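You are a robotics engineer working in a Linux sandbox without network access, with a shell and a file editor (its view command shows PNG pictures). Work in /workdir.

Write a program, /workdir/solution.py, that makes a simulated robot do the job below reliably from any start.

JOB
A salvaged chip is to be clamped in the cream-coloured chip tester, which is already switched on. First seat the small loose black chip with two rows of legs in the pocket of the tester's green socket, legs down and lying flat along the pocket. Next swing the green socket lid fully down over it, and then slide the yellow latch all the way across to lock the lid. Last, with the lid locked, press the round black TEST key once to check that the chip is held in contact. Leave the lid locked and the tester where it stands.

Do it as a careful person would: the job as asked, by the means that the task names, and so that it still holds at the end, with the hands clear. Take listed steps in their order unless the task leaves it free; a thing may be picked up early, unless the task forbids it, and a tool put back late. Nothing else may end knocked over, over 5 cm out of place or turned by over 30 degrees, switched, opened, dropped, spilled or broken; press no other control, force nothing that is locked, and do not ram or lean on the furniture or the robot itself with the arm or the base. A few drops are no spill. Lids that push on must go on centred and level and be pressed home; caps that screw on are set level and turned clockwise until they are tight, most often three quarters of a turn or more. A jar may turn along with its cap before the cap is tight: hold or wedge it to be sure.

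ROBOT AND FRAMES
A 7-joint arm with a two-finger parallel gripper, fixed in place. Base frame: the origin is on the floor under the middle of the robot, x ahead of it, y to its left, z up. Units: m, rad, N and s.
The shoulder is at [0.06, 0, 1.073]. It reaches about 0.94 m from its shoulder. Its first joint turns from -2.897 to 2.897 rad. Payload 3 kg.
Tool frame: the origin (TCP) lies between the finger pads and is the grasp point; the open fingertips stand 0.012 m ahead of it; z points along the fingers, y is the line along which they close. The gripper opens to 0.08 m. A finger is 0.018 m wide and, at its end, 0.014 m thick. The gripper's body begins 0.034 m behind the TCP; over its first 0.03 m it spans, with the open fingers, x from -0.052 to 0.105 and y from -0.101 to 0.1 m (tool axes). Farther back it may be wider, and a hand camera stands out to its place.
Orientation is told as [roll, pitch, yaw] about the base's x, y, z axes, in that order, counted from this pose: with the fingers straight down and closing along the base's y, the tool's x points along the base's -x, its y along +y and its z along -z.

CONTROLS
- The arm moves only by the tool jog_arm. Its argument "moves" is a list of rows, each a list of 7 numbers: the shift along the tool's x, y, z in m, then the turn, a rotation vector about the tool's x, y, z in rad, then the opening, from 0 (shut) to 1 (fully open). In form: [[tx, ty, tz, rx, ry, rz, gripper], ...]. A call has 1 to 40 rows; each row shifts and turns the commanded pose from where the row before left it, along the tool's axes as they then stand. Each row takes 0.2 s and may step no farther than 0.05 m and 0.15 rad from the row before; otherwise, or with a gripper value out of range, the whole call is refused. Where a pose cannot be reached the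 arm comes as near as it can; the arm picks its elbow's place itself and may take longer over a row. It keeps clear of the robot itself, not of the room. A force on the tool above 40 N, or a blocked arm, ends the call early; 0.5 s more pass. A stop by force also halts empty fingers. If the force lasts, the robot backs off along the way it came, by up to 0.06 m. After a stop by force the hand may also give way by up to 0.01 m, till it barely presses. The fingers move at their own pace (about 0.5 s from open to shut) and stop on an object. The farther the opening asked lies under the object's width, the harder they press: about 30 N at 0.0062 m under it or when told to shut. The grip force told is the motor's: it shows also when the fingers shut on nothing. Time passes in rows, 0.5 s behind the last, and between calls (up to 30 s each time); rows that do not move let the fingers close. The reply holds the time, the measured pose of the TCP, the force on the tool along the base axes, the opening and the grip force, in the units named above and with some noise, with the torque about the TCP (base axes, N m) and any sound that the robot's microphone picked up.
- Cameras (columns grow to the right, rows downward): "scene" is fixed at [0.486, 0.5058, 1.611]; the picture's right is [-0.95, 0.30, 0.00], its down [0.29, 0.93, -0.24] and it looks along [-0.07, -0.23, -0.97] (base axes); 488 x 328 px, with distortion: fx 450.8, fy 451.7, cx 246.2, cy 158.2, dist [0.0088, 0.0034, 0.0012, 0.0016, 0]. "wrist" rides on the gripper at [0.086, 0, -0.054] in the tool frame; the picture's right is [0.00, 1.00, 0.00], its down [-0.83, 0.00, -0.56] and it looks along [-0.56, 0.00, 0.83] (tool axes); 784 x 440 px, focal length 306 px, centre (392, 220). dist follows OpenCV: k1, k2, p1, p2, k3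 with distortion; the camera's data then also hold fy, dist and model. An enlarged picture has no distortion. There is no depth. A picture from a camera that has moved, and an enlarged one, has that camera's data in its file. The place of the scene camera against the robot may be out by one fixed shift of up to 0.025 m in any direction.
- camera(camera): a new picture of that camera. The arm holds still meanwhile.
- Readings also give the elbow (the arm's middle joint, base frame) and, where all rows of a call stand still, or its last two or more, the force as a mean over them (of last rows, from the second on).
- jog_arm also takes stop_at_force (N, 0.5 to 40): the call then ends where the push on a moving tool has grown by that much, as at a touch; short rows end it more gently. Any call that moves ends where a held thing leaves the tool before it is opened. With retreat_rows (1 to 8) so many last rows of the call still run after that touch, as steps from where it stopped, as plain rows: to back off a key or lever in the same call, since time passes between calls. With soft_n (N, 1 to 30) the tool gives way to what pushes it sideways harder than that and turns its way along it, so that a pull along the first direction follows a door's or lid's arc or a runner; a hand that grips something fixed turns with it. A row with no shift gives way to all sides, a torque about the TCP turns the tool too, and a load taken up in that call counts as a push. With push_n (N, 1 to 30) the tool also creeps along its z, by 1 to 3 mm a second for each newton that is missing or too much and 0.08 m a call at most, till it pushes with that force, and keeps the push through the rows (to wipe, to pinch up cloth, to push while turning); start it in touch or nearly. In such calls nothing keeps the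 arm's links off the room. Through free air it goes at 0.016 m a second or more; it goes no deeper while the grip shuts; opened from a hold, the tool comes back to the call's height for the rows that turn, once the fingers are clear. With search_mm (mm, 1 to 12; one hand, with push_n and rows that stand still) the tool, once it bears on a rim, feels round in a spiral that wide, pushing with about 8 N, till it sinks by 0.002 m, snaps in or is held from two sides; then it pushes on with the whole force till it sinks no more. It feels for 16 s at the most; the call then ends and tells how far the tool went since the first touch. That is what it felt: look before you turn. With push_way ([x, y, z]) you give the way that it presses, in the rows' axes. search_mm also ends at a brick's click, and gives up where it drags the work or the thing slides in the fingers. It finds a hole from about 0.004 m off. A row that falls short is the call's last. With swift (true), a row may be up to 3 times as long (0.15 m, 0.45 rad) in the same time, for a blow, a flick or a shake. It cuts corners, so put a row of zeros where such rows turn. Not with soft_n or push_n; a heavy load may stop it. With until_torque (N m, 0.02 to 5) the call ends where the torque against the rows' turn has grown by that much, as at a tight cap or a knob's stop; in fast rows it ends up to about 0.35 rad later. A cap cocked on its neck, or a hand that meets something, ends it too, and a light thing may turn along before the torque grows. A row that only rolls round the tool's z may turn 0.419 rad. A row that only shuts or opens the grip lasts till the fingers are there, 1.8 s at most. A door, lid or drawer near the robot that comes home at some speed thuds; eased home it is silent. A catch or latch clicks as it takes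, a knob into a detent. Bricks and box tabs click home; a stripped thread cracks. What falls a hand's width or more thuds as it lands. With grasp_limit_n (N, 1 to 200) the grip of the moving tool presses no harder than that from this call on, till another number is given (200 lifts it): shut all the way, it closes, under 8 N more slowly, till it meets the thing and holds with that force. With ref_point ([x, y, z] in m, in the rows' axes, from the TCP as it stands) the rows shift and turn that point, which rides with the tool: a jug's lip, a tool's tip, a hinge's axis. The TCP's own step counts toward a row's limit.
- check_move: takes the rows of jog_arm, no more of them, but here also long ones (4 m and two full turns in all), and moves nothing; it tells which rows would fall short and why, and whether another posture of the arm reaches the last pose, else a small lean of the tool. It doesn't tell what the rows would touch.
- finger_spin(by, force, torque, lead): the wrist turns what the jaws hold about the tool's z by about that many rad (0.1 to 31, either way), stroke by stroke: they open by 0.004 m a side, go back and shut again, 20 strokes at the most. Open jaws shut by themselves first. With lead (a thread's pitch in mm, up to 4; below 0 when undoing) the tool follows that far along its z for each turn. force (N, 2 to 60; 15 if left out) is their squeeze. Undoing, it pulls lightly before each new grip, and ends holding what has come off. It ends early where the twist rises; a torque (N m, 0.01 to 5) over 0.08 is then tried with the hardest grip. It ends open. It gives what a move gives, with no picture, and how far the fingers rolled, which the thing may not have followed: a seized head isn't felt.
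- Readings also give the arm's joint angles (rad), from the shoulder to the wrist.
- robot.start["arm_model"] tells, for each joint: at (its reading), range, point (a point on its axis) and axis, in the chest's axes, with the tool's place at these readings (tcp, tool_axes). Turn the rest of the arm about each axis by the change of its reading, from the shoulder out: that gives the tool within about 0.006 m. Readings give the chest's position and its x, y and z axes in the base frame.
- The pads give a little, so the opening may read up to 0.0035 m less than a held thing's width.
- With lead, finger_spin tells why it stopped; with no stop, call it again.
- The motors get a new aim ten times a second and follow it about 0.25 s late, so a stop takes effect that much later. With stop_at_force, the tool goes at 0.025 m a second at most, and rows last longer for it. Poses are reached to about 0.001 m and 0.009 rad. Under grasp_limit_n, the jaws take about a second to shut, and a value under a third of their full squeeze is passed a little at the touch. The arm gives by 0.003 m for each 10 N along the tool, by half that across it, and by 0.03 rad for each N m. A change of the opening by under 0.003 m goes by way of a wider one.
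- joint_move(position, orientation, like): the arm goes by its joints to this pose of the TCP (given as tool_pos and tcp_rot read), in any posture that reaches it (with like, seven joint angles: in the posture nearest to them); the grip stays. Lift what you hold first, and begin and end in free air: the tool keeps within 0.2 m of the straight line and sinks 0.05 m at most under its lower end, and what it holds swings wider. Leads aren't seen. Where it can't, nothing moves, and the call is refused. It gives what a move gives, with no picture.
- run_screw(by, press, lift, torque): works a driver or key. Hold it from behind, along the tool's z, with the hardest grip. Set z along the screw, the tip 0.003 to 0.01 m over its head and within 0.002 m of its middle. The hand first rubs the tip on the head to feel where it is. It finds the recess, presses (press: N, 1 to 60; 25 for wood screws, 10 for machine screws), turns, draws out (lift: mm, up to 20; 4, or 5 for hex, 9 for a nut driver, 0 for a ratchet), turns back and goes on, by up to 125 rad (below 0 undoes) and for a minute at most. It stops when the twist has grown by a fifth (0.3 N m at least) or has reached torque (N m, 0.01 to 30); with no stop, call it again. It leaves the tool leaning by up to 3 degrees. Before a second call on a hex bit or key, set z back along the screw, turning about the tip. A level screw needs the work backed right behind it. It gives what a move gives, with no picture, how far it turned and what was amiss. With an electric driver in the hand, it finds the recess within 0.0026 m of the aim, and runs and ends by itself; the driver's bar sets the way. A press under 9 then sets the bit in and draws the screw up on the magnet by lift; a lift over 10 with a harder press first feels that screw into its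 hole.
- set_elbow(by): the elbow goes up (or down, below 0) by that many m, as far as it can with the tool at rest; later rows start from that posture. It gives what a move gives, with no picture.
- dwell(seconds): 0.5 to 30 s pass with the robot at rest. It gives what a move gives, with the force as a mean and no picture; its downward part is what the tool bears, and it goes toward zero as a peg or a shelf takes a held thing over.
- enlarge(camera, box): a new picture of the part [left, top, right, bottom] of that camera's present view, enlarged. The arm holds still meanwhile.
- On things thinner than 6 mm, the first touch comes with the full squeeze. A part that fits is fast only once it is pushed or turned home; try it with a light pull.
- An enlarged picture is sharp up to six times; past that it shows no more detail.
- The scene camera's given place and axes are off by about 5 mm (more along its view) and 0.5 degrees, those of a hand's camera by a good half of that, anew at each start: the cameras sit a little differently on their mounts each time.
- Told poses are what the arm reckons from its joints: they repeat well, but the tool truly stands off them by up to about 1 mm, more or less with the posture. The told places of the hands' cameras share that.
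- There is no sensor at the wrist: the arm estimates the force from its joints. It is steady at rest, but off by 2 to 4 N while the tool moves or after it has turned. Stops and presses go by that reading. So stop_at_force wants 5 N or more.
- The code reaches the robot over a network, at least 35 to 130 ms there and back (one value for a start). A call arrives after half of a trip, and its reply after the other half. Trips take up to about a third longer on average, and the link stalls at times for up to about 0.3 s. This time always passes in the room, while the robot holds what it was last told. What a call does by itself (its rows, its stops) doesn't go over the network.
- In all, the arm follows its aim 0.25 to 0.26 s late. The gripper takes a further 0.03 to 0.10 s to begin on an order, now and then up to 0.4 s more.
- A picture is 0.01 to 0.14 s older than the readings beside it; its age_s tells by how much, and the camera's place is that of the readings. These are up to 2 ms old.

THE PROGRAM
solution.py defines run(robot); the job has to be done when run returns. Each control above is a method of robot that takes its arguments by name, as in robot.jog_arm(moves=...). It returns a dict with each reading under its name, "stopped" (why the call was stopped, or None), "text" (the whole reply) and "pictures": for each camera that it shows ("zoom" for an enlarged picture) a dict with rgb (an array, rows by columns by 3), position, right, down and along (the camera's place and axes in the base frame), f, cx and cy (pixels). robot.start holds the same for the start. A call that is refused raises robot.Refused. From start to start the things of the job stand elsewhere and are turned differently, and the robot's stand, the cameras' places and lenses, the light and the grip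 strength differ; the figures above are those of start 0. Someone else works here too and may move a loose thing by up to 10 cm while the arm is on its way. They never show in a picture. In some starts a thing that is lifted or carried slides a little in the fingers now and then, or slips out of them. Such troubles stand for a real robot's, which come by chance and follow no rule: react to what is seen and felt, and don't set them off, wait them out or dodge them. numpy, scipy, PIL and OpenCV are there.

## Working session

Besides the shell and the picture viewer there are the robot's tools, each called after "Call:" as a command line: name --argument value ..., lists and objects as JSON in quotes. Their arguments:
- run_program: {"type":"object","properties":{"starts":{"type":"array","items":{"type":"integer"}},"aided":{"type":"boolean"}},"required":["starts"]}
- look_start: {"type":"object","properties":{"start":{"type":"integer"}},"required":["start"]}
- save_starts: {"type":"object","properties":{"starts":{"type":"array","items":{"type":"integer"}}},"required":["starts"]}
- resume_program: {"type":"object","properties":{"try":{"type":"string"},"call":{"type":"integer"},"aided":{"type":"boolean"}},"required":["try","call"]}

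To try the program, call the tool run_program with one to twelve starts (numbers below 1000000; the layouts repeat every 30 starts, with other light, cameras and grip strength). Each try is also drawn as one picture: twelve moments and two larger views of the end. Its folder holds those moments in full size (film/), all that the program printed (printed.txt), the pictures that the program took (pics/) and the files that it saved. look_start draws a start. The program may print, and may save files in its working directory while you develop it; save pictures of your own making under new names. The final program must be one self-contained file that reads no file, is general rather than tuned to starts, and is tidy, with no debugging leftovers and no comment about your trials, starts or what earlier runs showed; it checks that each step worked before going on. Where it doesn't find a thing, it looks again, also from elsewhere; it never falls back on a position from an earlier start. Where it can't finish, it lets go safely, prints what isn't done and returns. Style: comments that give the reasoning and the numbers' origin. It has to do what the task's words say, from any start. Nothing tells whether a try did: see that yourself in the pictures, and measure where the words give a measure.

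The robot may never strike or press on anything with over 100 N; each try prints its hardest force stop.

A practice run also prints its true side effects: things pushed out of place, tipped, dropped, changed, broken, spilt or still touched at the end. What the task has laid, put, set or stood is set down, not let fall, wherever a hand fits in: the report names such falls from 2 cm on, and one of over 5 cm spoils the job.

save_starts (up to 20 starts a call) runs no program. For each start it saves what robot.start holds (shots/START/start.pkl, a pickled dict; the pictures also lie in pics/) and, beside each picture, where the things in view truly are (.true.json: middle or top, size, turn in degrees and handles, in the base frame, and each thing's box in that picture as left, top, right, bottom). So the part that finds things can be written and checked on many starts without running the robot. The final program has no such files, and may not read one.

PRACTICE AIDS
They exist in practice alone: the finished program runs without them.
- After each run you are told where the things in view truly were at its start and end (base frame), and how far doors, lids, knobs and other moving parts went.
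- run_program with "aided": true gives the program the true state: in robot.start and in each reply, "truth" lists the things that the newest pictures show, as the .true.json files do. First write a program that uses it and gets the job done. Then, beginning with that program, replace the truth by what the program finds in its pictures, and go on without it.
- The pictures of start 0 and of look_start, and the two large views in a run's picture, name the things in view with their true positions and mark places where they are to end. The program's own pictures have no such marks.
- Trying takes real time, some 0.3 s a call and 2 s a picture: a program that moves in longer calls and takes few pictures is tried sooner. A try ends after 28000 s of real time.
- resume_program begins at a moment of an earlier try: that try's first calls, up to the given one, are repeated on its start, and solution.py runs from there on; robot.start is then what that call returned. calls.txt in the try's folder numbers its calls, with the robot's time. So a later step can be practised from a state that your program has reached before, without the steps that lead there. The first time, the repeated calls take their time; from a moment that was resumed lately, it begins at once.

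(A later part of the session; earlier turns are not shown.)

Call:
run_program --starts '[10,25,6,9,11,12,13,15]'

```text
start 10: the program ran to its end; ended at 179 s after 133 calls; force stops 0; side effects: none; picture: runs/015_start10/film.png
truly, at the start (base frame, m): logic chip middle [0.878, -0.076, 0.743], turned -172.0 degrees; test socket top [0.668, -0.173, 0.774], turned -135.0 degrees; test socket lid middle [0.684, -0.189, 0.806], turned to 100.0 degrees (shut 0.0, open 100.0); test socket latch middle [0.678, -0.136, 0.785], slid to 0.0 (shut 0.007, open 0.0); test key middle [0.603, -0.158, 0.776], slid to -0.0 (shut 0.0, open 0.002); used perfboard middle [0.346, -0.629, 0.741], turned -135.0 degrees; red test lead middle [0.479, -0.574, 0.747]; black test lead middle [0.539, -0.514, 0.747]; 1 amp fuse middle [0.417, -0.686, 0.747], turned -135.0 degrees; blown fuse middle [0.377, -0.723, 0.747], turned -135.0 degrees
truly, at the end (base frame, m): test socket top [0.668, -0.173, 0.774], turned -135.0 degrees; test socket lid middle [0.663, -0.168, 0.783], turned to -0.0 degrees (shut 0.0, open 100.0); test socket latch middle [0.673, -0.141, 0.785], slid to 0.007 (shut 0.007, open 0.0); test key middle [0.603, -0.158, 0.776], slid to -0.0 (shut 0.0, open 0.002); supply trimmer middle [0.638, -0.205, 0.777], turned to 120.0 degrees (shut 0.0, open 240.0); chip tester switch middle [0.643, -0.113, 0.779], slid to 0.01 (shut 0.0, open 0.01); chip tester middle [0.665, -0.17, 0.763], turned -135.0 degrees; hot plate dial middle [0.782, -0.429, 0.771], turned to 0.0 degrees (shut 0.0, open 180.0); small blue board middle [0.911, -0.325, 0.742], turned -129.0 degrees; spare circuit board middle [0.979, -0.067, 0.761], turned -135.0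 degrees; dusty filter middle [1.024, -0.288, 0.848], turned -135.0 degrees; fume fan switch middle [0.986, -0.293, 0.759], slid to 0.0 (shut 0.0, open 0.01); hot plate middle [0.863, -0.453, 0.781], turned -135.0 degrees; perfboard middle [1.007, -0.229, 0.741], turned -135.0 degrees; fume fan middle [1.039, -0.304, 0.821], turned -135.0 degrees; green pump nozzle middle [1.033, 0.002, 0.75], turned -48.0 degrees
truly, parts that move: test socket lid turns from 0 (shut) to 100 (open) degrees: 100 at the start, 0 to 100 on the way, -0 at the end; test socket latch slides from 7 (shut) to 0 (open) mm: 0 at the start, 0 to 7 on the way, 7 at the end; test key slides from 0 (shut) to 2 (open) mm: -0 at the start, -0 to -0 on the way, -0 at the end; chip tester switch slides from 0 (shut) to 10 (open) mm: 10 at the start, 10 to 10 on the way, 10 at the end; hot plate dial turns from 0 (shut) to 180 (open) degrees: 0 at the start, 0 to 0 on the way, 0 at the end; fume fan switch slides from 0 (shut) to 10 (open) mm: 0 at the start, 0 to 0 on the way, 0 at the end; supply trimmer turns from 0 (shut) to 240 (open) degrees: 120 at the start, 120 to 120 on the way, 120 at the end; green pump release button slides from 0 (shut) to 2 (open) mm: -0 at the start, -0 to -0 on the way, -0 at the end
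Done: find the tester.
Done: seat the chip.
Done: shut the lid.
Done: lock the latch.
Done: check the contact with TEST.

start 25: the program ran to its end; ended at 118 s after 68 calls; force stops 0; side effects: none; picture: runs/015_start25/film.png
truly, at the start (base frame, m): logic chip middle [0.611, 0.709, 0.743], turned -68.0 degrees; test socket top [0.595, 0.35, 0.774], turned -90.0 degrees; test socket lid middle [0.617, 0.35, 0.806], turned to 100.0 degrees (shut 0.0, open 100.0); test socket latch middle [0.576, 0.383, 0.785], slid to 0.0 (shut 0.007, open 0.0); test key middle [0.538, 0.315, 0.776], slid to -0.0 (shut 0.0, open 0.002); chip tester switch middle [0.535, 0.375, 0.779], slid to 0.01 (shut 0.0, open 0.01)
truly, at the end (base frame, m): logic chip middle [0.614, 0.718, 0.743], turned -34.0 degrees; test socket top [0.595, 0.35, 0.774], turned -90.0 degrees; test socket lid middle [0.617, 0.35, 0.806], turned to 100.0 degrees (shut 0.0, open 100.0); test socket latch middle [0.576, 0.383, 0.785], slid to 0.0 (shut 0.007, open 0.0); test key middle [0.538, 0.315, 0.776], slid to -0.0 (shut 0.0, open 0.002); chip tester switch middle [0.535, 0.375, 0.779], slid to 0.01 (shut 0.0, open 0.01); spare circuit board middle [0.746, 0.652, 0.761], turned -94.0 degrees; chip tester middle [0.59, 0.35, 0.763], turned -90.0 degrees; green pump nozzle middle [0.729, 0.732, 0.75], turned -3.0 degrees; solder dispenser middle [0.661, 0.795, 0.746], turned -90.0 degrees; yellow pocket screwdriver middle [0.697, 0.784, 0.746], turned 2.0 degrees; green desoldering pump middle [0.734, 0.822, 0.75], turned -3.0 degrees; green pump release button middle [0.735, 0.836, 0.761], slid to -0.0 (shut 0.0, open 0.002); perfboard middle [0.874, 0.55, 0.741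], turned -90.0 degrees; green pump plunger middle [0.738, 0.885, 0.753], slid to -0.0 (shut 0.0, open 0.026); red soldering iron middle [0.88, 0.728, 0.801], turned 0.0 degrees
truly, parts that move: test socket lid turns from 0 (shut) to 100 (open) degrees: 100 at the start, 100 to 100 on the way, 100 at the end; test socket latch slides from 7 (shut) to 0 (open) mm: 0 at the start, 0 to 0 on the way, 0 at the end; test key slides from 0 (shut) to 2 (open) mm: -0 at the start, -0 to -0 on the way, -0 at the end; chip tester switch slides from 0 (shut) to 10 (open) mm: 10 at the start, 10 to 10 on the way, 10 at the end; hot plate dial turns from 0 (shut) to 180 (open) degrees: 0 at the start, 0 to 0 on the way, 0 at the end; fume fan switch slides from 0 (shut) to 10 (open) mm: 0 at the start, 0 to 0 on the way, 0 at the end; supply trimmer turns from 0 (shut) to 240 (open) degrees: 120 at the start, 120 to 120 on the way, 120 at the end; green pump plunger slides from 0 (shut) to 26 (open) mm: -0 at the start, -0 to -0 on the way, -0 at the end
Done: find the tester.
Once more: the fingers met something beside the chip.
Once more: the fingers missed the chip.
Stopped: the hand cannot get at the chip. Not done: seat the chip, shut the lid, lock the latch, check the contact with TEST.

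start 6: the program ran to its end; ended at 145 s after 112 calls; force stops 0; side effects: none; picture: runs/015_start6/film.png
truly, at the start (base frame, m): logic chip middle [0.468, 0.409, 0.743], turned 110.0 degrees; test socket top [0.595, 0.3, 0.774], turned -90.0 degrees; test socket lid middle [0.617, 0.3, 0.806], turned to 100.0 degrees (shut 0.0, open 100.0); test socket latch middle [0.576, 0.333, 0.785], slid to 0.0 (shut 0.007, open 0.0); test key middle [0.538, 0.265, 0.776], slid to -0.0 (shut 0.0, open 0.002); chip tester switch middle [0.535, 0.325, 0.779], slid to 0.01 (shut 0.0, open 0.01); supply trimmer middle [0.596, 0.256, 0.777], turned to 120.0 degrees (shut 0.0, open 240.0); chip tester middle [0.59, 0.3, 0.763], turned -90.0 degrees
truly, at the end (base frame, m): test socket top [0.595, 0.299, 0.774], turned -90.0 degrees; test socket lid middle [0.588, 0.299, 0.783], turned to -0.0 degrees (shut 0.0, open 100.0); test socket latch middle [0.576, 0.325, 0.785], slid to 0.007 (shut 0.007, open 0.0); test key middle [0.538, 0.264, 0.776], slid to -0.0 (shut 0.0, open 0.002); supply trimmer middle [0.596, 0.255, 0.777], turned to 120.0 degrees (shut 0.0, open 240.0); chip tester switch middle [0.535, 0.324, 0.779], slid to 0.01 (shut 0.0, open 0.01); chip tester middle [0.59, 0.299, 0.763], turned -90.0 degrees; hot plate dial middle [0.857, 0.2, 0.771], turned to 0.0 degrees (shut 0.0, open 180.0); spare circuit board middle [0.74, 0.595, 0.761], turned -90.0 degrees; dusty filter middle [0.928, 0.47, 0.848], turned -90.0 degrees; fume fan switch middle [0.905, 0.44, 0.759], slid to 0.0 (shut 0.0, open 0.01); perfboard middle [0.874, 0.5, 0.741], turned -90.0 degrees; hot plate middle [0.93, 0.24, 0.781], turned -90.0 degrees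; fume fan middle [0.95, 0.47, 0.821], turned -90.0 degrees; green pump nozzle middle [0.729, 0.682, 0.75], turned -3.0 degrees; hot plate cord middle [1.011, 0.352, 0.75]
truly, parts that move: test socket lid turns from 0 (shut) to 100 (open) degrees: 100 at the start, -0 to 100 on the way, -0 at the end; test socket latch slides from 7 (shut) to 0 (open) mm: 0 at the start, 0 to 7 on the way, 7 at the end; test key slides from 0 (shut) to 2 (open) mm: -0 at the start, -0 to -0 on the way, -0 at the end; chip tester switch slides from 0 (shut) to 10 (open) mm: 10 at the start, 10 to 10 on the way, 10 at the end; supply trimmer turns from 0 (shut) to 240 (open) degrees: 120 at the start, 120 to 120 on the way, 120 at the end; hot plate dial turns from 0 (shut) to 180 (open) degrees: 0 at the start, 0 to 0 on the way, 0 at the end; fume fan switch slides from 0 (shut) to 10 (open) mm: 0 at the start, 0 to 0 on the way, 0 at the end
Done: find the tester.
Done: seat the chip.
Done: shut the lid.
Done: lock the latch.
Done: check the contact with TEST.

start 9: the program ran to its end; ended at 175 s after 121 calls; force stops 0; side effects: none; picture: runs/015_start9/film.png
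truly, at the start (base frame, m): logic chip middle [0.535, 0.467, 0.743], turned -55.0 degrees; test socket top [0.545, 0.35, 0.774], turned -90.0 degrees; test socket lid middle [0.567, 0.35, 0.806], turned to 100.0 degrees (shut 0.0, open 100.0); test socket latch middle [0.526, 0.383, 0.785], slid to 0.0 (shut 0.007, open 0.0); test key middle [0.488, 0.315, 0.776], slid to -0.0 (shut 0.0, open 0.002); chip tester switch middle [0.485, 0.375, 0.779], slid to 0.01 (shut 0.0, open 0.01); chip tester middle [0.54, 0.35, 0.763], turned -90.0 degrees
truly, at the end (base frame, m): test socket top [0.545, 0.349, 0.774], turned -90.0 degrees; test socket lid middle [0.537, 0.349, 0.783], turned to -0.0 degrees (shut 0.0, open 100.0); test socket latch middle [0.526, 0.375, 0.785], slid to 0.007 (shut 0.007, open 0.0); test key middle [0.488, 0.314, 0.776], slid to -0.0 (shut 0.0, open 0.002); supply trimmer middle [0.546, 0.305, 0.777], turned to 120.0 degrees (shut 0.0, open 240.0); chip tester switch middle [0.485, 0.374, 0.779], slid to 0.01 (shut 0.0, open 0.01); chip tester middle [0.54, 0.349, 0.763], turned -90.0 degrees; hot plate dial middle [0.807, 0.25, 0.771], turned to 0.0 degrees (shut 0.0, open 180.0); small blue board middle [0.824, 0.415, 0.742], turned -84.0 degrees; spare circuit board middle [0.69, 0.645, 0.761], turned -90.0 degrees; dusty filter middle [0.878, 0.52, 0.848], turned -90.0 degrees; fume fan switch middle [0.855, 0.49, 0.759], slid to 0.0 (shut 0.0, open 0.01); hot plate middle [0.88, 0.29, 0.781], turned -90.0 degrees; perfboard middle [0.824, 0.55, 0.741], turned -90.0 degrees; fume fan middle [0.9, 0.52, 0.821], turned -90.0 degrees; green pump nozzle middle [0.679, 0.732, 0.75], turned -3.0 degrees
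truly, parts that move: test socket lid turns from 0 (shut) to 100 (open) degrees: 100 at the start, -0 to 100 on the way, -0 at the end; test socket latch slides from 7 (shut) to 0 (open) mm: 0 at the start, 0 to 7 on the way, 7 at the end; test key slides from 0 (shut) to 2 (open) mm: -0 at the start, -0 to -0 on the way, -0 at the end; chip tester switch slides from 0 (shut) to 10 (open) mm: 10 at the start, 10 to 10 on the way, 10 at the end; hot plate dial turns from 0 (shut) to 180 (open) degrees: 0 at the start, 0 to 0 on the way, 0 at the end; fume fan switch slides from 0 (shut) to 10 (open) mm: 0 at the start, 0 to 0 on the way, 0 at the end; supply trimmer turns from 0 (shut) to 240 (open) degrees: 120 at the start, 120 to 120 on the way, 120 at the end
Done: find the tester.
Done: seat the chip.
Done: shut the lid.
Done: lock the latch.
Done: check the contact with TEST.

start 11: the program ran to its end; ended at 151 s after 109 calls; force stops 0; side effects: none; picture: runs/015_start11/film.png
truly, at the start (base frame, m): logic chip middle [0.644, 0.492, 0.743], turned 100.0 degrees; test socket top [0.595, 0.35, 0.774], turned -90.0 degrees; test socket lid middle [0.617, 0.35, 0.806], turned to 100.0 degrees (shut 0.0, open 100.0); test socket latch middle [0.576, 0.383, 0.785], slid to 0.0 (shut 0.007, open 0.0); test key middle [0.538, 0.315, 0.776], slid to -0.0 (shut 0.0, open 0.002); chip tester switch middle [0.535, 0.375, 0.779], slid to 0.01 (shut 0.0, open 0.01); supply trimmer middle [0.596, 0.306, 0.777], turned to 120.0 degrees (shut 0.0, open 240.0); chip tester middle [0.59, 0.35, 0.763], turned -90.0 degrees
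truly, at the end (base frame, m): test socket top [0.595, 0.351, 0.774], turned -90.0 degrees; test socket lid middle [0.587, 0.351, 0.783], turned to -0.0 degrees (shut 0.0, open 100.0); test socket latch middle [0.576, 0.377, 0.785], slid to 0.007 (shut 0.007, open 0.0); test key middle [0.538, 0.316, 0.776], slid to -0.0 (shut 0.0, open 0.002); supply trimmer middle [0.596, 0.307, 0.777], turned to 120.0 degrees (shut 0.0, open 240.0); chip tester switch middle [0.535, 0.376, 0.779], slid to 0.01 (shut 0.0, open 0.01); chip tester middle [0.59, 0.351, 0.763], turned -90.0 degrees; hot plate dial middle [0.856, 0.25, 0.771], turned to 0.0 degrees (shut 0.0, open 180.0); small blue board middle [0.874, 0.415, 0.742], turned -84.0 degrees; spare circuit board middle [0.74, 0.645, 0.761], turned -90.0 degrees; dusty filter middle [0.928, 0.52, 0.848], turned -90.0 degrees; fume fan switch middle [0.905, 0.49, 0.759], slid to 0.0 (shut 0.0, open 0.01); perfboard middle [0.874, 0.55, 0.741], turned -90.0 degrees; hot plate middle [0.93, 0.29, 0.781], turned -90.0 degrees; fume fan middle [0.95, 0.52, 0.821], turned -90.0 degrees; green pump nozzle middle [0.729, 0.732, 0.75], turned -3.0 degrees
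truly, parts that move: test socket lid turns from 0 (shut) to 100 (open) degrees: 100 at the start, 0 to 100 on the way, -0 at the end; test socket latch slides from 7 (shut) to 0 (open) mm: 0 at the start, 0 to 7 on the way, 7 at the end; test key slides from 0 (shut) to 2 (open) mm: -0 at the start, -0 to -0 on the way, -0 at the end; chip tester switch slides from 0 (shut) to 10 (open) mm: 10 at the start, 10 to 10 on the way, 10 at the end; supply trimmer turns from 0 (shut) to 240 (open) degrees: 120 at the start, 120 to 120 on the way, 120 at the end; hot plate dial turns from 0 (shut) to 180 (open) degrees: 0 at the start, 0 to 0 on the way, 0 at the end; fume fan switch slides from 0 (shut) to 10 (open) mm: 0 at the start, 0 to 0 on the way, 0 at the end
Done: find the tester.
Done: seat the chip.
Done: shut the lid.
Done: lock the latch.
Done: check the contact with TEST.

start 12: the program ran to its end; ended at 123 s after 90 calls; force stops 0; side effects: none; picture: runs/015_start12/film.png
truly, at the start (base frame, m): logic chip middle [0.545, 0.678, 0.743], turned -60.0 degrees; test socket top [0.545, 0.35, 0.774], turned -90.0 degrees; test socket lid middle [0.567, 0.35, 0.806], turned to 100.0 degrees (shut 0.0, open 100.0); test socket latch middle [0.526, 0.383, 0.785], slid to 0.0 (shut 0.007, open 0.0); test key middle [0.488, 0.315, 0.776], slid to -0.0 (shut 0.0, open 0.002); supply trimmer middle [0.546, 0.306, 0.777], turned to 120.0 degrees (shut 0.0, open 240.0); black test lead middle [0.695, 0.017, 0.747]; chip tester middle [0.54, 0.35, 0.763], turned -90.0 degrees; chip tester switch middle [0.485, 0.375, 0.779], slid to 0.01 (shut 0.0, open 0.01); red test lead middle [0.694, -0.068, 0.747]; black probe middle [0.819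, 0.049, 0.747], turned -90.0 degrees; used perfboard middle [0.64, -0.2, 0.741], turned -90.0 degrees; hot plate dial middle [0.807, 0.25, 0.771], turned to 0.0 degrees (shut 0.0, open 180.0)
truly, at the end (base frame, m): test socket top [0.545, 0.349, 0.774], turned -90.0 degrees; test socket lid middle [0.538, 0.349, 0.783], turned to -0.0 degrees (shut 0.0, open 100.0); test socket latch middle [0.526, 0.375, 0.785], slid to 0.007 (shut 0.007, open 0.0); test key middle [0.488, 0.314, 0.776], slid to -0.0 (shut 0.0, open 0.002); supply trimmer middle [0.546, 0.305, 0.777], turned to 120.0 degrees (shut 0.0, open 240.0); chip tester switch middle [0.485, 0.374, 0.779], slid to 0.01 (shut 0.0, open 0.01); chip tester middle [0.54, 0.349, 0.763], turned -90.0 degrees; hot plate dial middle [0.807, 0.25, 0.771], turned to 0.0 degrees (shut 0.0, open 180.0); small blue board middle [0.824, 0.415, 0.742], turned -84.0 degrees; spare circuit board middle [0.69, 0.645, 0.761], turned -90.0 degrees; dusty filter middle [0.878, 0.52, 0.848], turned -90.0 degrees; fume fan switch middle [0.855, 0.49, 0.759], slid to 0.0 (shut 0.0, open 0.01); hot plate middle [0.88, 0.29, 0.781], turned -90.0 degrees; perfboard middle [0.824, 0.55, 0.741], turned -90.0 degrees; fume fan middle [0.9, 0.52, 0.821], turned -90.0 degrees; green pump nozzle middle [0.679, 0.732, 0.75], turned -3.0 degrees
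truly, parts that move: test socket lid turns from 0 (shut) to 100 (open) degrees: 100 at the start, -0 to 100 on the way, -0 at the end; test socket latch slides from 7 (shut) to 0 (open) mm: 0 at the start, 0 to 7 on the way, 7 at the end; test key slides from 0 (shut) to 2 (open) mm: -0 at the start, -0 to -0 on the way, -0 at the end; supply trimmer turns from 0 (shut) to 240 (open) degrees: 120 at the start, 120 to 120 on the way, 120 at the end; chip tester switch slides from 0 (shut) to 10 (open) mm: 10 at the start, 10 to 10 on the way, 10 at the end; hot plate dial turns from 0 (shut) to 180 (open) degrees: 0 at the start, 0 to 0 on the way, 0 at the end; fume fan switch slides from 0 (shut) to 10 (open) mm: 0 at the start, 0 to 0 on the way, 0 at the end; green pump plunger slides from 0 (shut) to 26 (open) mm: -0 at the start, -0 to -0 on the way, -0 at the end
Done: find the tester.
Done: seat the chip.
Done: shut the lid.
Done: lock the latch.
Done: check the contact with TEST.

start 13: the program ran to its end; ended at 145 s after 108 calls; force stops 0; side effects: none; picture: runs/015_start13/film.png
truly, at the start (base frame, m): logic chip middle [0.659, 0.425, 0.743], turned 125.0 degrees; test socket top [0.545, 0.4, 0.774], turned -90.0 degrees; test socket lid middle [0.567, 0.4, 0.806], turned to 100.0 degrees (shut 0.0, open 100.0); test socket latch middle [0.526, 0.433, 0.785], slid to 0.0 (shut 0.007, open 0.0); test key middle [0.488, 0.365, 0.776], slid to -0.0 (shut 0.0, open 0.002); supply trimmer middle [0.546, 0.356, 0.777], turned to 120.0 degrees (shut 0.0, open 240.0); chip tester switch middle [0.485, 0.425, 0.779], slid to 0.01 (shut 0.0, open 0.01); chip tester middle [0.54, 0.4, 0.763], turned -90.0 degrees
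truly, at the end (base frame, m): test socket top [0.545, 0.4, 0.774], turned -90.0 degrees; test socket lid middle [0.538, 0.4, 0.783], turned to -0.0 degrees (shut 0.0, open 100.0); test socket latch middle [0.526, 0.426, 0.785], slid to 0.007 (shut 0.007, open 0.0); test key middle [0.488, 0.365, 0.776], slid to -0.0 (shut 0.0, open 0.002); supply trimmer middle [0.546, 0.356, 0.777], turned to 120.0 degrees (shut 0.0, open 240.0); chip tester switch middle [0.485, 0.425, 0.779], slid to 0.01 (shut 0.0, open 0.01); chip tester middle [0.54, 0.4, 0.763], turned -90.0 degrees; hot plate dial middle [0.807, 0.3, 0.771], turned to 0.0 degrees (shut 0.0, open 180.0); small blue board middle [0.824, 0.465, 0.742], turned -84.0 degrees; spare circuit board middle [0.69, 0.695, 0.761], turned -90.0 degrees; dusty filter middle [0.878, 0.57, 0.848], turned -90.0 degrees; fume fan switch middle [0.855, 0.54, 0.759], slid to 0.0 (shut 0.0, open 0.01); perfboard middle [0.824, 0.6, 0.741], turned -90.0 degrees; hot plate middle [0.88, 0.34, 0.781], turned -90.0 degrees; fume fan middle [0.9, 0.57, 0.821], turned -90.0 degrees; green pump nozzle middle [0.679, 0.782, 0.75], turned -3.0 degrees
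truly, parts that move: test socket lid turns from 0 (shut) to 100 (open) degrees: 100 at the start, -0 to 100 on the way, -0 at the end; test socket latch slides from 7 (shut) to 0 (open) mm: 0 at the start, 0 to 7 on the way, 7 at the end; test key slides from 0 (shut) to 2 (open) mm: -0 at the start, -0 to -0 on the way, -0 at the end; supply trimmer turns from 0 (shut) to 240 (open) degrees: 120 at the start, 120 to 120 on the way, 120 at the end; chip tester switch slides from 0 (shut) to 10 (open) mm: 10 at the start, 10 to 10 on the way, 10 at the end; hot plate dial turns from 0 (shut) to 180 (open) degrees: 0 at the start, 0 to 0 on the way, 0 at the end; fume fan switch slides from 0 (shut) to 10 (open) mm: 0 at the start, 0 to 0 on the way, 0 at the end
Done: find the tester.
Done: seat the chip.
Done: shut the lid.
Done: lock the latch.
Done: check the contact with TEST.

start 15: the program ran to its end; ended at 174 s after 120 calls; force stops 0; side effects: none; picture: runs/015_start15/film.png
truly, at the start (base frame, m): logic chip middle [0.535, 0.441, 0.743], turned 42.0 degrees; test socket top [0.595, 0.35, 0.774], turned -90.0 degrees; test socket lid middle [0.617, 0.35, 0.806], turned to 100.0 degrees (shut 0.0, open 100.0); test socket latch middle [0.576, 0.383, 0.785], slid to 0.0 (shut 0.007, open 0.0); test key middle [0.538, 0.315, 0.776], slid to -0.0 (shut 0.0, open 0.002); chip tester switch middle [0.535, 0.375, 0.779], slid to 0.01 (shut 0.0, open 0.01); supply trimmer middle [0.596, 0.306, 0.777], turned to 120.0 degrees (shut 0.0, open 240.0); chip tester middle [0.59, 0.35, 0.763], turned -90.0 degrees
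truly, at the end (base frame, m): test socket top [0.595, 0.35, 0.774], turned -90.0 degrees; test socket lid middle [0.587, 0.35, 0.783], turned to -0.0 degrees (shut 0.0, open 100.0); test socket latch middle [0.576, 0.376, 0.785], slid to 0.007 (shut 0.007, open 0.0); test key middle [0.538, 0.315, 0.776], slid to -0.0 (shut 0.0, open 0.002); supply trimmer middle [0.596, 0.306, 0.777], turned to 120.0 degrees (shut 0.0, open 240.0); chip tester switch middle [0.535, 0.375, 0.779], slid to 0.01 (shut 0.0, open 0.01); chip tester middle [0.59, 0.35, 0.763], turned -90.0 degrees; hot plate dial middle [0.856, 0.25, 0.771], turned to 0.0 degrees (shut 0.0, open 180.0); small blue board middle [0.874, 0.415, 0.742], turned -84.0 degrees; spare circuit board middle [0.74, 0.645, 0.761], turned -90.0 degrees; dusty filter middle [0.928, 0.52, 0.848], turned -90.0 degrees; fume fan switch middle [0.905, 0.49, 0.759], slid to 0.0 (shut 0.0, open 0.01); hot plate middle [0.93, 0.29, 0.781], turned -90.0 degrees; perfboard middle [0.874, 0.55, 0.741], turned -90.0 degrees; fume fan middle [0.95, 0.52, 0.821], turned -90.0 degrees; green pump nozzle middle [0.729, 0.732, 0.75], turned -3.0 degrees
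truly, parts that move: test socket lid turns from 0 (shut) to 100 (open) degrees: 100 at the start, -0 to 100 on the way, -0 at the end; test socket latch slides from 7 (shut) to 0 (open) mm: 0 at the start, 0 to 7 on the way, 7 at the end; test key slides from 0 (shut) to 2 (open) mm: -0 at the start, -0 to -0 on the way, -0 at the end; chip tester switch slides from 0 (shut) to 10 (open) mm: 10 at the start, 10 to 10 on the way, 10 at the end; supply trimmer turns from 0 (shut) to 240 (open) degrees: 120 at the start, 120 to 120 on the way, 120 at the end; hot plate dial turns from 0 (shut) to 180 (open) degrees: 0 at the start, 0 to 0 on the way, 0 at the end; fume fan switch slides from 0 (shut) to 10 (open) mm: 0 at the start, 0 to 0 on the way, 0 at the end
Done: find the tester.
Done: seat the chip.
Done: shut the lid.
Done: lock the latch.
Done: check the contact with TEST.
```

```bash
cd /workdir && wc -l dev/src/*.py && cat dev/src/40_arm.py dev/src/50_plan.py
```

```text
  217 dev/src/10_core.py
  129 dev/src/20_shapes.py
  169 dev/src/30_find.py
  169 dev/src/40_arm.py
  181 dev/src/50_plan.py
  401 dev/src/60_job.py
 1266 total
# ---------------------------------------------------------------- the arm

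FINGERS_DOWN = np.diag([-1.0, 1.0, -1.0])
TIP = mm(0, 0, 12)
FULL_GAP = 80 * MM
TOUCH = 8  # N: twice the error of the force reading
SHOULDER = np.array([0.06, 0.0, 1.073])


def hand(heading, tilt, tip):
    """The tool's pose with its fingertips at tip and its camera looking along heading.

    A tilt above 0 leans the hand away from the camera's side, so the camera looks more steeply down.
    """
    axes = turn([0, 0, heading]) @ turn([0, tilt, 0]) @ FINGERS_DOWN
    return Pose(axes, tip - axes @ TIP)


def bearing(point):
    return np.arctan2(point[1] - SHOULDER[1], point[0] - SHOULDER[0])


def twist(tool):
    """About the last joint's angle from the middle of its range (2.9 rad either way)."""
    return wrap(bearing(tool.p) - np.arctan2(-tool.R[0, 1], tool.R[1, 1]) + 45 * DEG)


def wrist(tool):
    """Where the forearm ends: by the arm's model, 207 mm behind the TCP and 88 mm to the shoulder's side."""
    aside = tool.inverse()(SHOULDER) * (1, 1, 0)
    return tool(mm(0, 0, -207) + 88 * MM * aside / np.linalg.norm(aside))


def stretch(tool):
    """From shoulder to wrist. The arm is straight at 0.719 m."""
    return np.linalg.norm(wrist(tool) - SHOULDER)


def within_reach(tool, limit=0.7):
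    """The pose, drawn toward the robot if the arm would be stretched beyond the limit."""
    while stretch(tool) > limit:
        tool = tool.shifted(turn(bearing(tool.p) * UP) @ mm(-2, 0, 0))
    return tool


def between(start, goal, step, turn_step):
    """Poses that take the fingertips straight to a goal, turning the way that the last joint allows."""
    spin = wrap(bearing(goal.p) - bearing(start.p)) - (twist(goal) - twist(start))
    lean = turn_vector(start.R.T @ turn(-spin * UP) @ goal.R)
    way = goal(TIP) - start(TIP)
    count = int(max(np.linalg.norm(way) / step, (abs(spin) + np.linalg.norm(lean)) / turn_step)) + 1
    limit = max(0.71, stretch(start), stretch(goal)) + 0.1 * MM
    for part in np.arange(1, count + 1) / count:
        axes = turn(part * spin * UP) @ start.R @ turn(part * lean)
        yield within_reach(Pose(axes, start(TIP) + part * way - axes @ TIP), limit)


def along(poses, step, turn_step):
    return [pose for start, goal in zip(poses, poses[1:]) for pose in between(start, goal, step, turn_step)]


class Arm:
    """Moves and pictures in terms of poses.

    Rows shift the commanded pose, and here they always lead from the measured pose to the goal.
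    So asking for the same goal again takes out what friction in the joints has left over.
    """

    def __init__(self, robot):
        self.robot = robot
        self.camera = CAMERA
        self.opening = 1.0
        self.note(robot.start)

    def note(self, reply):
        axes = Rotation.from_euler("xyz", reply["tcp_rot"]).as_matrix() @ FINGERS_DOWN
        self.tool = Pose(axes, reply["tool_pos"])
        self.gap = reply["width"]
        self.stopped = reply.get("stopped")
        self.fell_short = "out of reach" in reply["text"]
        self.clicked = "click" in reply["text"]

    def jog(self, rows, **options):
        self.note(self.robot.jog_arm(moves=[[*map(float, row), self.opening] for row in rows], **options))

    def rows_to(self, goals, speed):
        rows, at = [], self.tool
        poses = along([at, *goals], 0.2 * speed, 0.14)  # a row takes 0.2 s
        for pose in along([at, *poses], 0.045, 0.145):  # and may step 0.05 m and 0.15 rad
            step = at.inverse() @ pose
            rows.append(np.r_[step.p.round(4), turn_vector(step.R).round(3)])
            at = at.nudged(rows[-1])
        return rows

    def move(self, *goals, speed=0.2, **options):
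        """Goes through the goals; tells whether it got there without a stop."""
        rows = self.rows_to(goals, speed)
        for first in range(0, len(rows), 40):
            self.jog(rows[first:first + 40], **options)
            if self.stopped or self.fell_short:
                return False
        return True

    def feel(self, goal):
        """Moves slowly and stops at a touch."""
        return self.move(goal, speed=0.025, stop_at_force=TOUCH)

    def shift(self, shift, **options):
        return self.move(self.tool.shifted(shift), **options)

    def land(self, goal):
        """Comes down on a pose, again and again until the sticking joints happen to stop at its height."""
        self.move(goal, speed=0.005)
        for _ in range(8):
            miss = goal.p - self.tool.p
            if (abs(miss) < mm(1, 1, 0.4)).all():
                break
            self.move(self.tool.shifted(3 * MM * UP), self.tool.shifted(0.6 * miss), speed=0.005)

    def rise_to(self, z):
        if self.tool(TIP)[2] < z - 2 * MM:
            self.shift((z - self.tool(TIP)[2]) * UP, speed=0.1)

    def rest(self, rows=2, **options):
        self.jog(np.zeros((rows, 6)), **options)

    def open(self, gap):
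        self.opening = gap / FULL_GAP
        self.rest(3)

    def shut(self, force, gap=0.0):
        self.opening = gap / FULL_GAP
        self.rest(10, grasp_limit_n=force)

    def view(self, picture):
        """A hand camera's picture, with the camera at its true place on the tool."""
        view = View(picture)
        # A picture tells the tool's axes with more digits than a reading does.
        self.tool = Pose(view.pose.R @ CAMERA.R.T, self.tool.p)
        view.pose = self.tool @ self.camera
        return view

    def enlarge(self, camera, whole, point, zoom):
        half = whole.size / zoom / 2
        middle = np.clip(whole.project(point), half, whole.size - half)
        frame = np.r_[middle - half, middle + half].tolist()
        return self.robot.enlarge(camera=camera, box=frame)["pictures"]["zoom"]

    def look(self, point=None, zoom=6):
        """The hand camera's whole view, or a close-up of a point."""
        self.rest()  # the arm creeps on for a moment after a move
        if point is None:
            return self.view(self.robot.camera(camera="wrist")["pictures"]["wrist"])
        whole = View(self.robot.start["pictures"]["wrist"], self.tool @ self.camera)
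        return self.view(self.enlarge("wrist", whole, point, zoom))

    def fingers(self):
        return [self.tool(corners) for corners in fingertips(self.gap)]

    def calibrate(self):
        """Finds the hand camera's true place; the fingers must be wide open before something bright."""
        whole = View(self.robot.start["pictures"]["wrist"], CAMERA)
        views = [View(self.enlarge("wrist", whole, mm(0, 45 * side, 2), 3), CAMERA) for side in (-1, 1)]
        camera, share = locate_camera(views)
        if share > 0.8:
            self.camera = camera
        return share > 0.8


# ---------------------------------------------------------------- planning grips and ways

# In the socket the hand stands in front of the open lid, with the camera to the front. More upright
# than this it would touch the lid; flatter, the camera could no longer judge the socket.
SEATING_TILTS = (-19 * DEG, -1 * DEG)
BEST_TILT = -9 * DEG


def skin(corners, spacing):
    """Points all over a box's surface."""
    low, high = corners.min(0), corners.max(0)
    axes = [np.linspace(a, b, int(np.ceil((b - a) / spacing)) + 1) for a, b in zip(low, high)]
    points = np.stack(np.meshgrid(*axes), -1).reshape(-1, 3)
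    return points[((points == low) | (points == high)).any(1)]


HAND_SKIN = np.concatenate([skin(box((-22, 22), (-102, 102), (-90, -34)), 11 * MM),  # the gripper's body
                            skin(box((22, 105), (-22, 22), (-80, -49)), 11 * MM),  # the camera
                            skin(box((-52, -22), (-27, 27), (-80, -50)), 11 * MM),  # its bracket
                            skin(box((-50, 50), (-50, 50), (-260, -90)), 25 * MM)])  # the last joint
FOREARM_SKIN = skin(box((-60, 200), (-90, 90), (-55, 55)), 25 * MM)


@functools.cache
def finger_skin(gap):
    """A finger is 14 mm thick at its end and grows to 27 mm toward the body."""
    inner = gap / MM / 2
    steps = [box((-11, 11), (side * inner, side * (inner + thick)), z)
             for side in (-1, 1) for thick, z in ((18, (-12, -6)), (22, (-18, -12)), (27, (-34, -18)))]
    return np.concatenate([skin(corners, 9 * MM) for corners in fingertips(gap) + steps])


@dataclasses.dataclass
class Grip:
    """A way to take the chip: the tool's pose in the chip's frame, and what the fingers close on."""
    pose: Pose
    by_ends: bool
    can_seat: bool
    cost: float

    @property
    def gap(self):
        return np.ptp(self.pose.inverse()(CHIP)[:, 1]) + (7 if self.by_ends else 10) * MM

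    @property
    def force(self):
        """The body takes a firm grip, the legs only a light one."""
        return 18 if self.by_ends else 8


def grips():
    """All grips worth trying. One that cannot seat the chip costs a second pick-up on top."""
    for quarter, tilt in itertools.product(range(4), np.array([-21, -17, -13, -9, -5, 5, 15, 25, 35, 45]) * DEG):
        by_ends = quarter % 2 == 1
        # Closing on its long sides turns the chip square, so that grip may start askew.
        for skew, offset in itertools.product([0] if by_ends else range(-45, 46, 15), [0, -4, 4] + [-8, 8] * (not by_ends)):
            can_seat = quarter == 1 and offset == 0 and SEATING_TILTS[0] < tilt < SEATING_TILTS[1]
            # The pads' flat ends are 13 mm wide. For seating, 2.4 mm of leg stay free below their lower edge.
            height = (2.4 if can_seat else 1.2) + 6.5 * abs(np.sin(tilt))
            # A steeply tilted pad grips with that lower edge, which lies to one side of its middle.
            forward = offset - 5 * np.sin(tilt)
            pose = Pose.level((90 * quarter + skew) * DEG, (0, 0, 0)) @ hand(0, tilt, mm(forward, 0, height))
            cost = (4 * (not can_seat) + (not by_ends) + abs(tilt - BEST_TILT) / (15 * DEG)
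                    + abs(skew) / 15 + abs(offset) / 2)
            yield Grip(pose, by_ends, can_seat, cost)


class Room:
    """What is known of the free space round the tester.

    There is no depth, but a line of sight that ends on bare wood, or on the tester, has met nothing else.
    """

    def __init__(self, tester):
        self.tester = tester
        self.masks = []

    @property
    def bench(self):
        return self.tester.p[2] - CASE_HEIGHT

    def remember(self, view, middle, radius):
        """Takes in a view; a ring of that radius round middle must lie mostly on bare wood."""
        mask = bare_wood(view, np.r_[middle[:2], self.bench], radius)
        for part in (CASE, LID_FOOT, LID_HEAD):
            if ((self.tester(part) - view.pose.p) @ view.pose.R[:, 2] > 0.02).all():
                cv2.fillConvexPoly(mask, cv2.convexHull(view.project(self.tester(part)).astype(np.int32)), 1)
        self.masks.append((view, mask))

    def unseen(self, points):
        """Those of the points that no view has shown to be free."""
        for view, mask in self.masks:
            column, row = view.project(points).T
            points = points[ndimage.map_coordinates(mask, [row, column], order=0) == 0]
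        return points

    def clearance(self, points, parts=(CASE, HINGE, LID_FOOT, LID_HEAD, OPEN_LATCH, SWITCH, TRIMMER)):
        local = self.tester.inverse()(points)
        return min(np.linalg.norm(local - np.clip(local, part.min(0), part.max(0)), axis=-1).min() for part in parts)

    def risk(self, tool, gap):
        """0 for a pose that is easy to reach and seen to be free, infinite for one that is ruled out."""
        if stretch(tool) > 0.719 or abs(twist(tool)) > 2.7:
            return np.inf
        to_shoulder = (SHOULDER - wrist(tool)) / stretch(tool)
        forearm = Pose(turn((bearing(wrist(tool)) + np.pi) * UP) @ turn([0, -np.arcsin(to_shoulder[2]), 0]), wrist(tool))
        bulk, fingers = np.concatenate([tool(HAND_SKIN), forearm(FOREARM_SKIN)]), tool(finger_skin(gap))
        # The fingertips may come as near to the tester's top as they do to the bench.
        lifted = fingers + 3 * MM * UP * (fingers[:, 2].min() > self.tester.p[2] - 2 * MM)
        clearance = min(self.clearance(bulk), self.clearance(lifted), bulk[:, 2].min() - self.bench)
        if clearance < 2 * MM:
            return np.inf
        points = np.concatenate([bulk, fingers])
        # Most things on a bench are low: an unseen point counts for less the higher it is.
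        heights = self.unseen(points[points[:, 2] < self.bench + 0.12])[:, 2] - self.bench
        return (np.log1p(np.exp(-heights / 0.025).sum()) + max(0, 2 - clearance / (4 * MM))
                + max(0, stretch(tool) - 0.705) / (3 * MM))

    def choose_grip(self, chip, options):
        """The grip with the least cost and risk, and that sum."""
        best, least = None, np.inf
        for grip in sorted(options, key=lambda grip: grip.cost):
            if grip.cost >= least:
                break
            total = grip.cost + self.risk(chip @ grip.pose, grip.gap)
            if total < least:
                best, least = grip, total
        return best, least

    def free_spot(self, chip, grip):
        """A pose on bare wood, near the chip, where this grip can set it down and a seating grip take it."""
        options = [g for g in grips() if g.can_seat and g.cost < 0.1]
        spots = plane_grid(Pose.level(0, np.r_[chip.p[:2], self.bench]), 0.3, 0.3, 0.025).reshape(-1, 3)
        best, least = None, np.inf
        for spot in sorted(spots, key=lambda spot: np.linalg.norm(spot - chip.p)):
            far = np.linalg.norm(spot - chip.p) / 0.1
            if far >= least:
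                break
            patch = plane_grid(Pose.level(0, spot), 0.03, 0.03, 0.01).reshape(-1, 3)
            if len(self.unseen(patch)) or self.clearance(patch) < 0.01:
                continue
            for eighths in range(-3, 5):
                pose = Pose.level(chip.yaw + eighths * 45 * DEG, spot)
                total = far + abs(eighths) / 8 + self.risk(pose @ grip.pose, grip.gap)
                if total < least:
                    total += self.choose_grip(pose, options)[1]
                if total < least:
                    best, least = pose, total
        if best is None:
            raise Stuck("there is no free spot to set the chip down")
        return best

    def way(self, start, goal, gap):
        """Waypoints that carry the chip from start to above goal, round the lid, latch and switch.

        With the fingertips 16 mm over the case and the hand upright, its body passes 4 mm above the
        lid, and the chip is never as much as 5 cm above what it would fall on.
        """
        ends = [pose.shifted((self.tester.p[2] + 16 * MM - pose(TIP)[2]) * UP) for pose in (start, goal)]
        corners = self.tester(mm((-80, -95, 16), (20, -95, 16), (80, -35, 16), (80, 85, 16), (-80, 85, 16)))
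        routes = [np.array([ends[0](TIP), *via, ends[1](TIP)])
                  for count in range(4) for via in itertools.permutations(corners, count)]

        def run_up(route):
            return np.r_[0, np.cumsum(np.linalg.norm(np.diff(route, axis=0), axis=1) + 1e-6)]

        def upright(point, angle):
            """Far out, the hand keeps as much of its first tilt as it needs to reach."""
            poses = [hand(bearing(point) + 45 * DEG - angle, part * np.arcsin(start.R[2, 0]), point)
                     for part in np.linspace(0, 1, 6)]
            return next((pose for pose in poses if stretch(pose) < 0.705), poses[-1])

        for route in sorted(routes, key=lambda route: run_up(route)[-1]):
            twists = twist(start) + (twist(goal) - twist(start)) * run_up(route) / run_up(route)[-1]
            poses = [ends[0], *map(upright, route, twists), ends[1]]
            if all(self.clearance(pose(finger_skin(gap))) > 7 * MM and self.clearance(pose(HAND_SKIN)) > 3 * MM
                   for pose in along(poses, 6 * MM, 0.1)):
                return poses
        raise Stuck("there is no free way for the chip")
```

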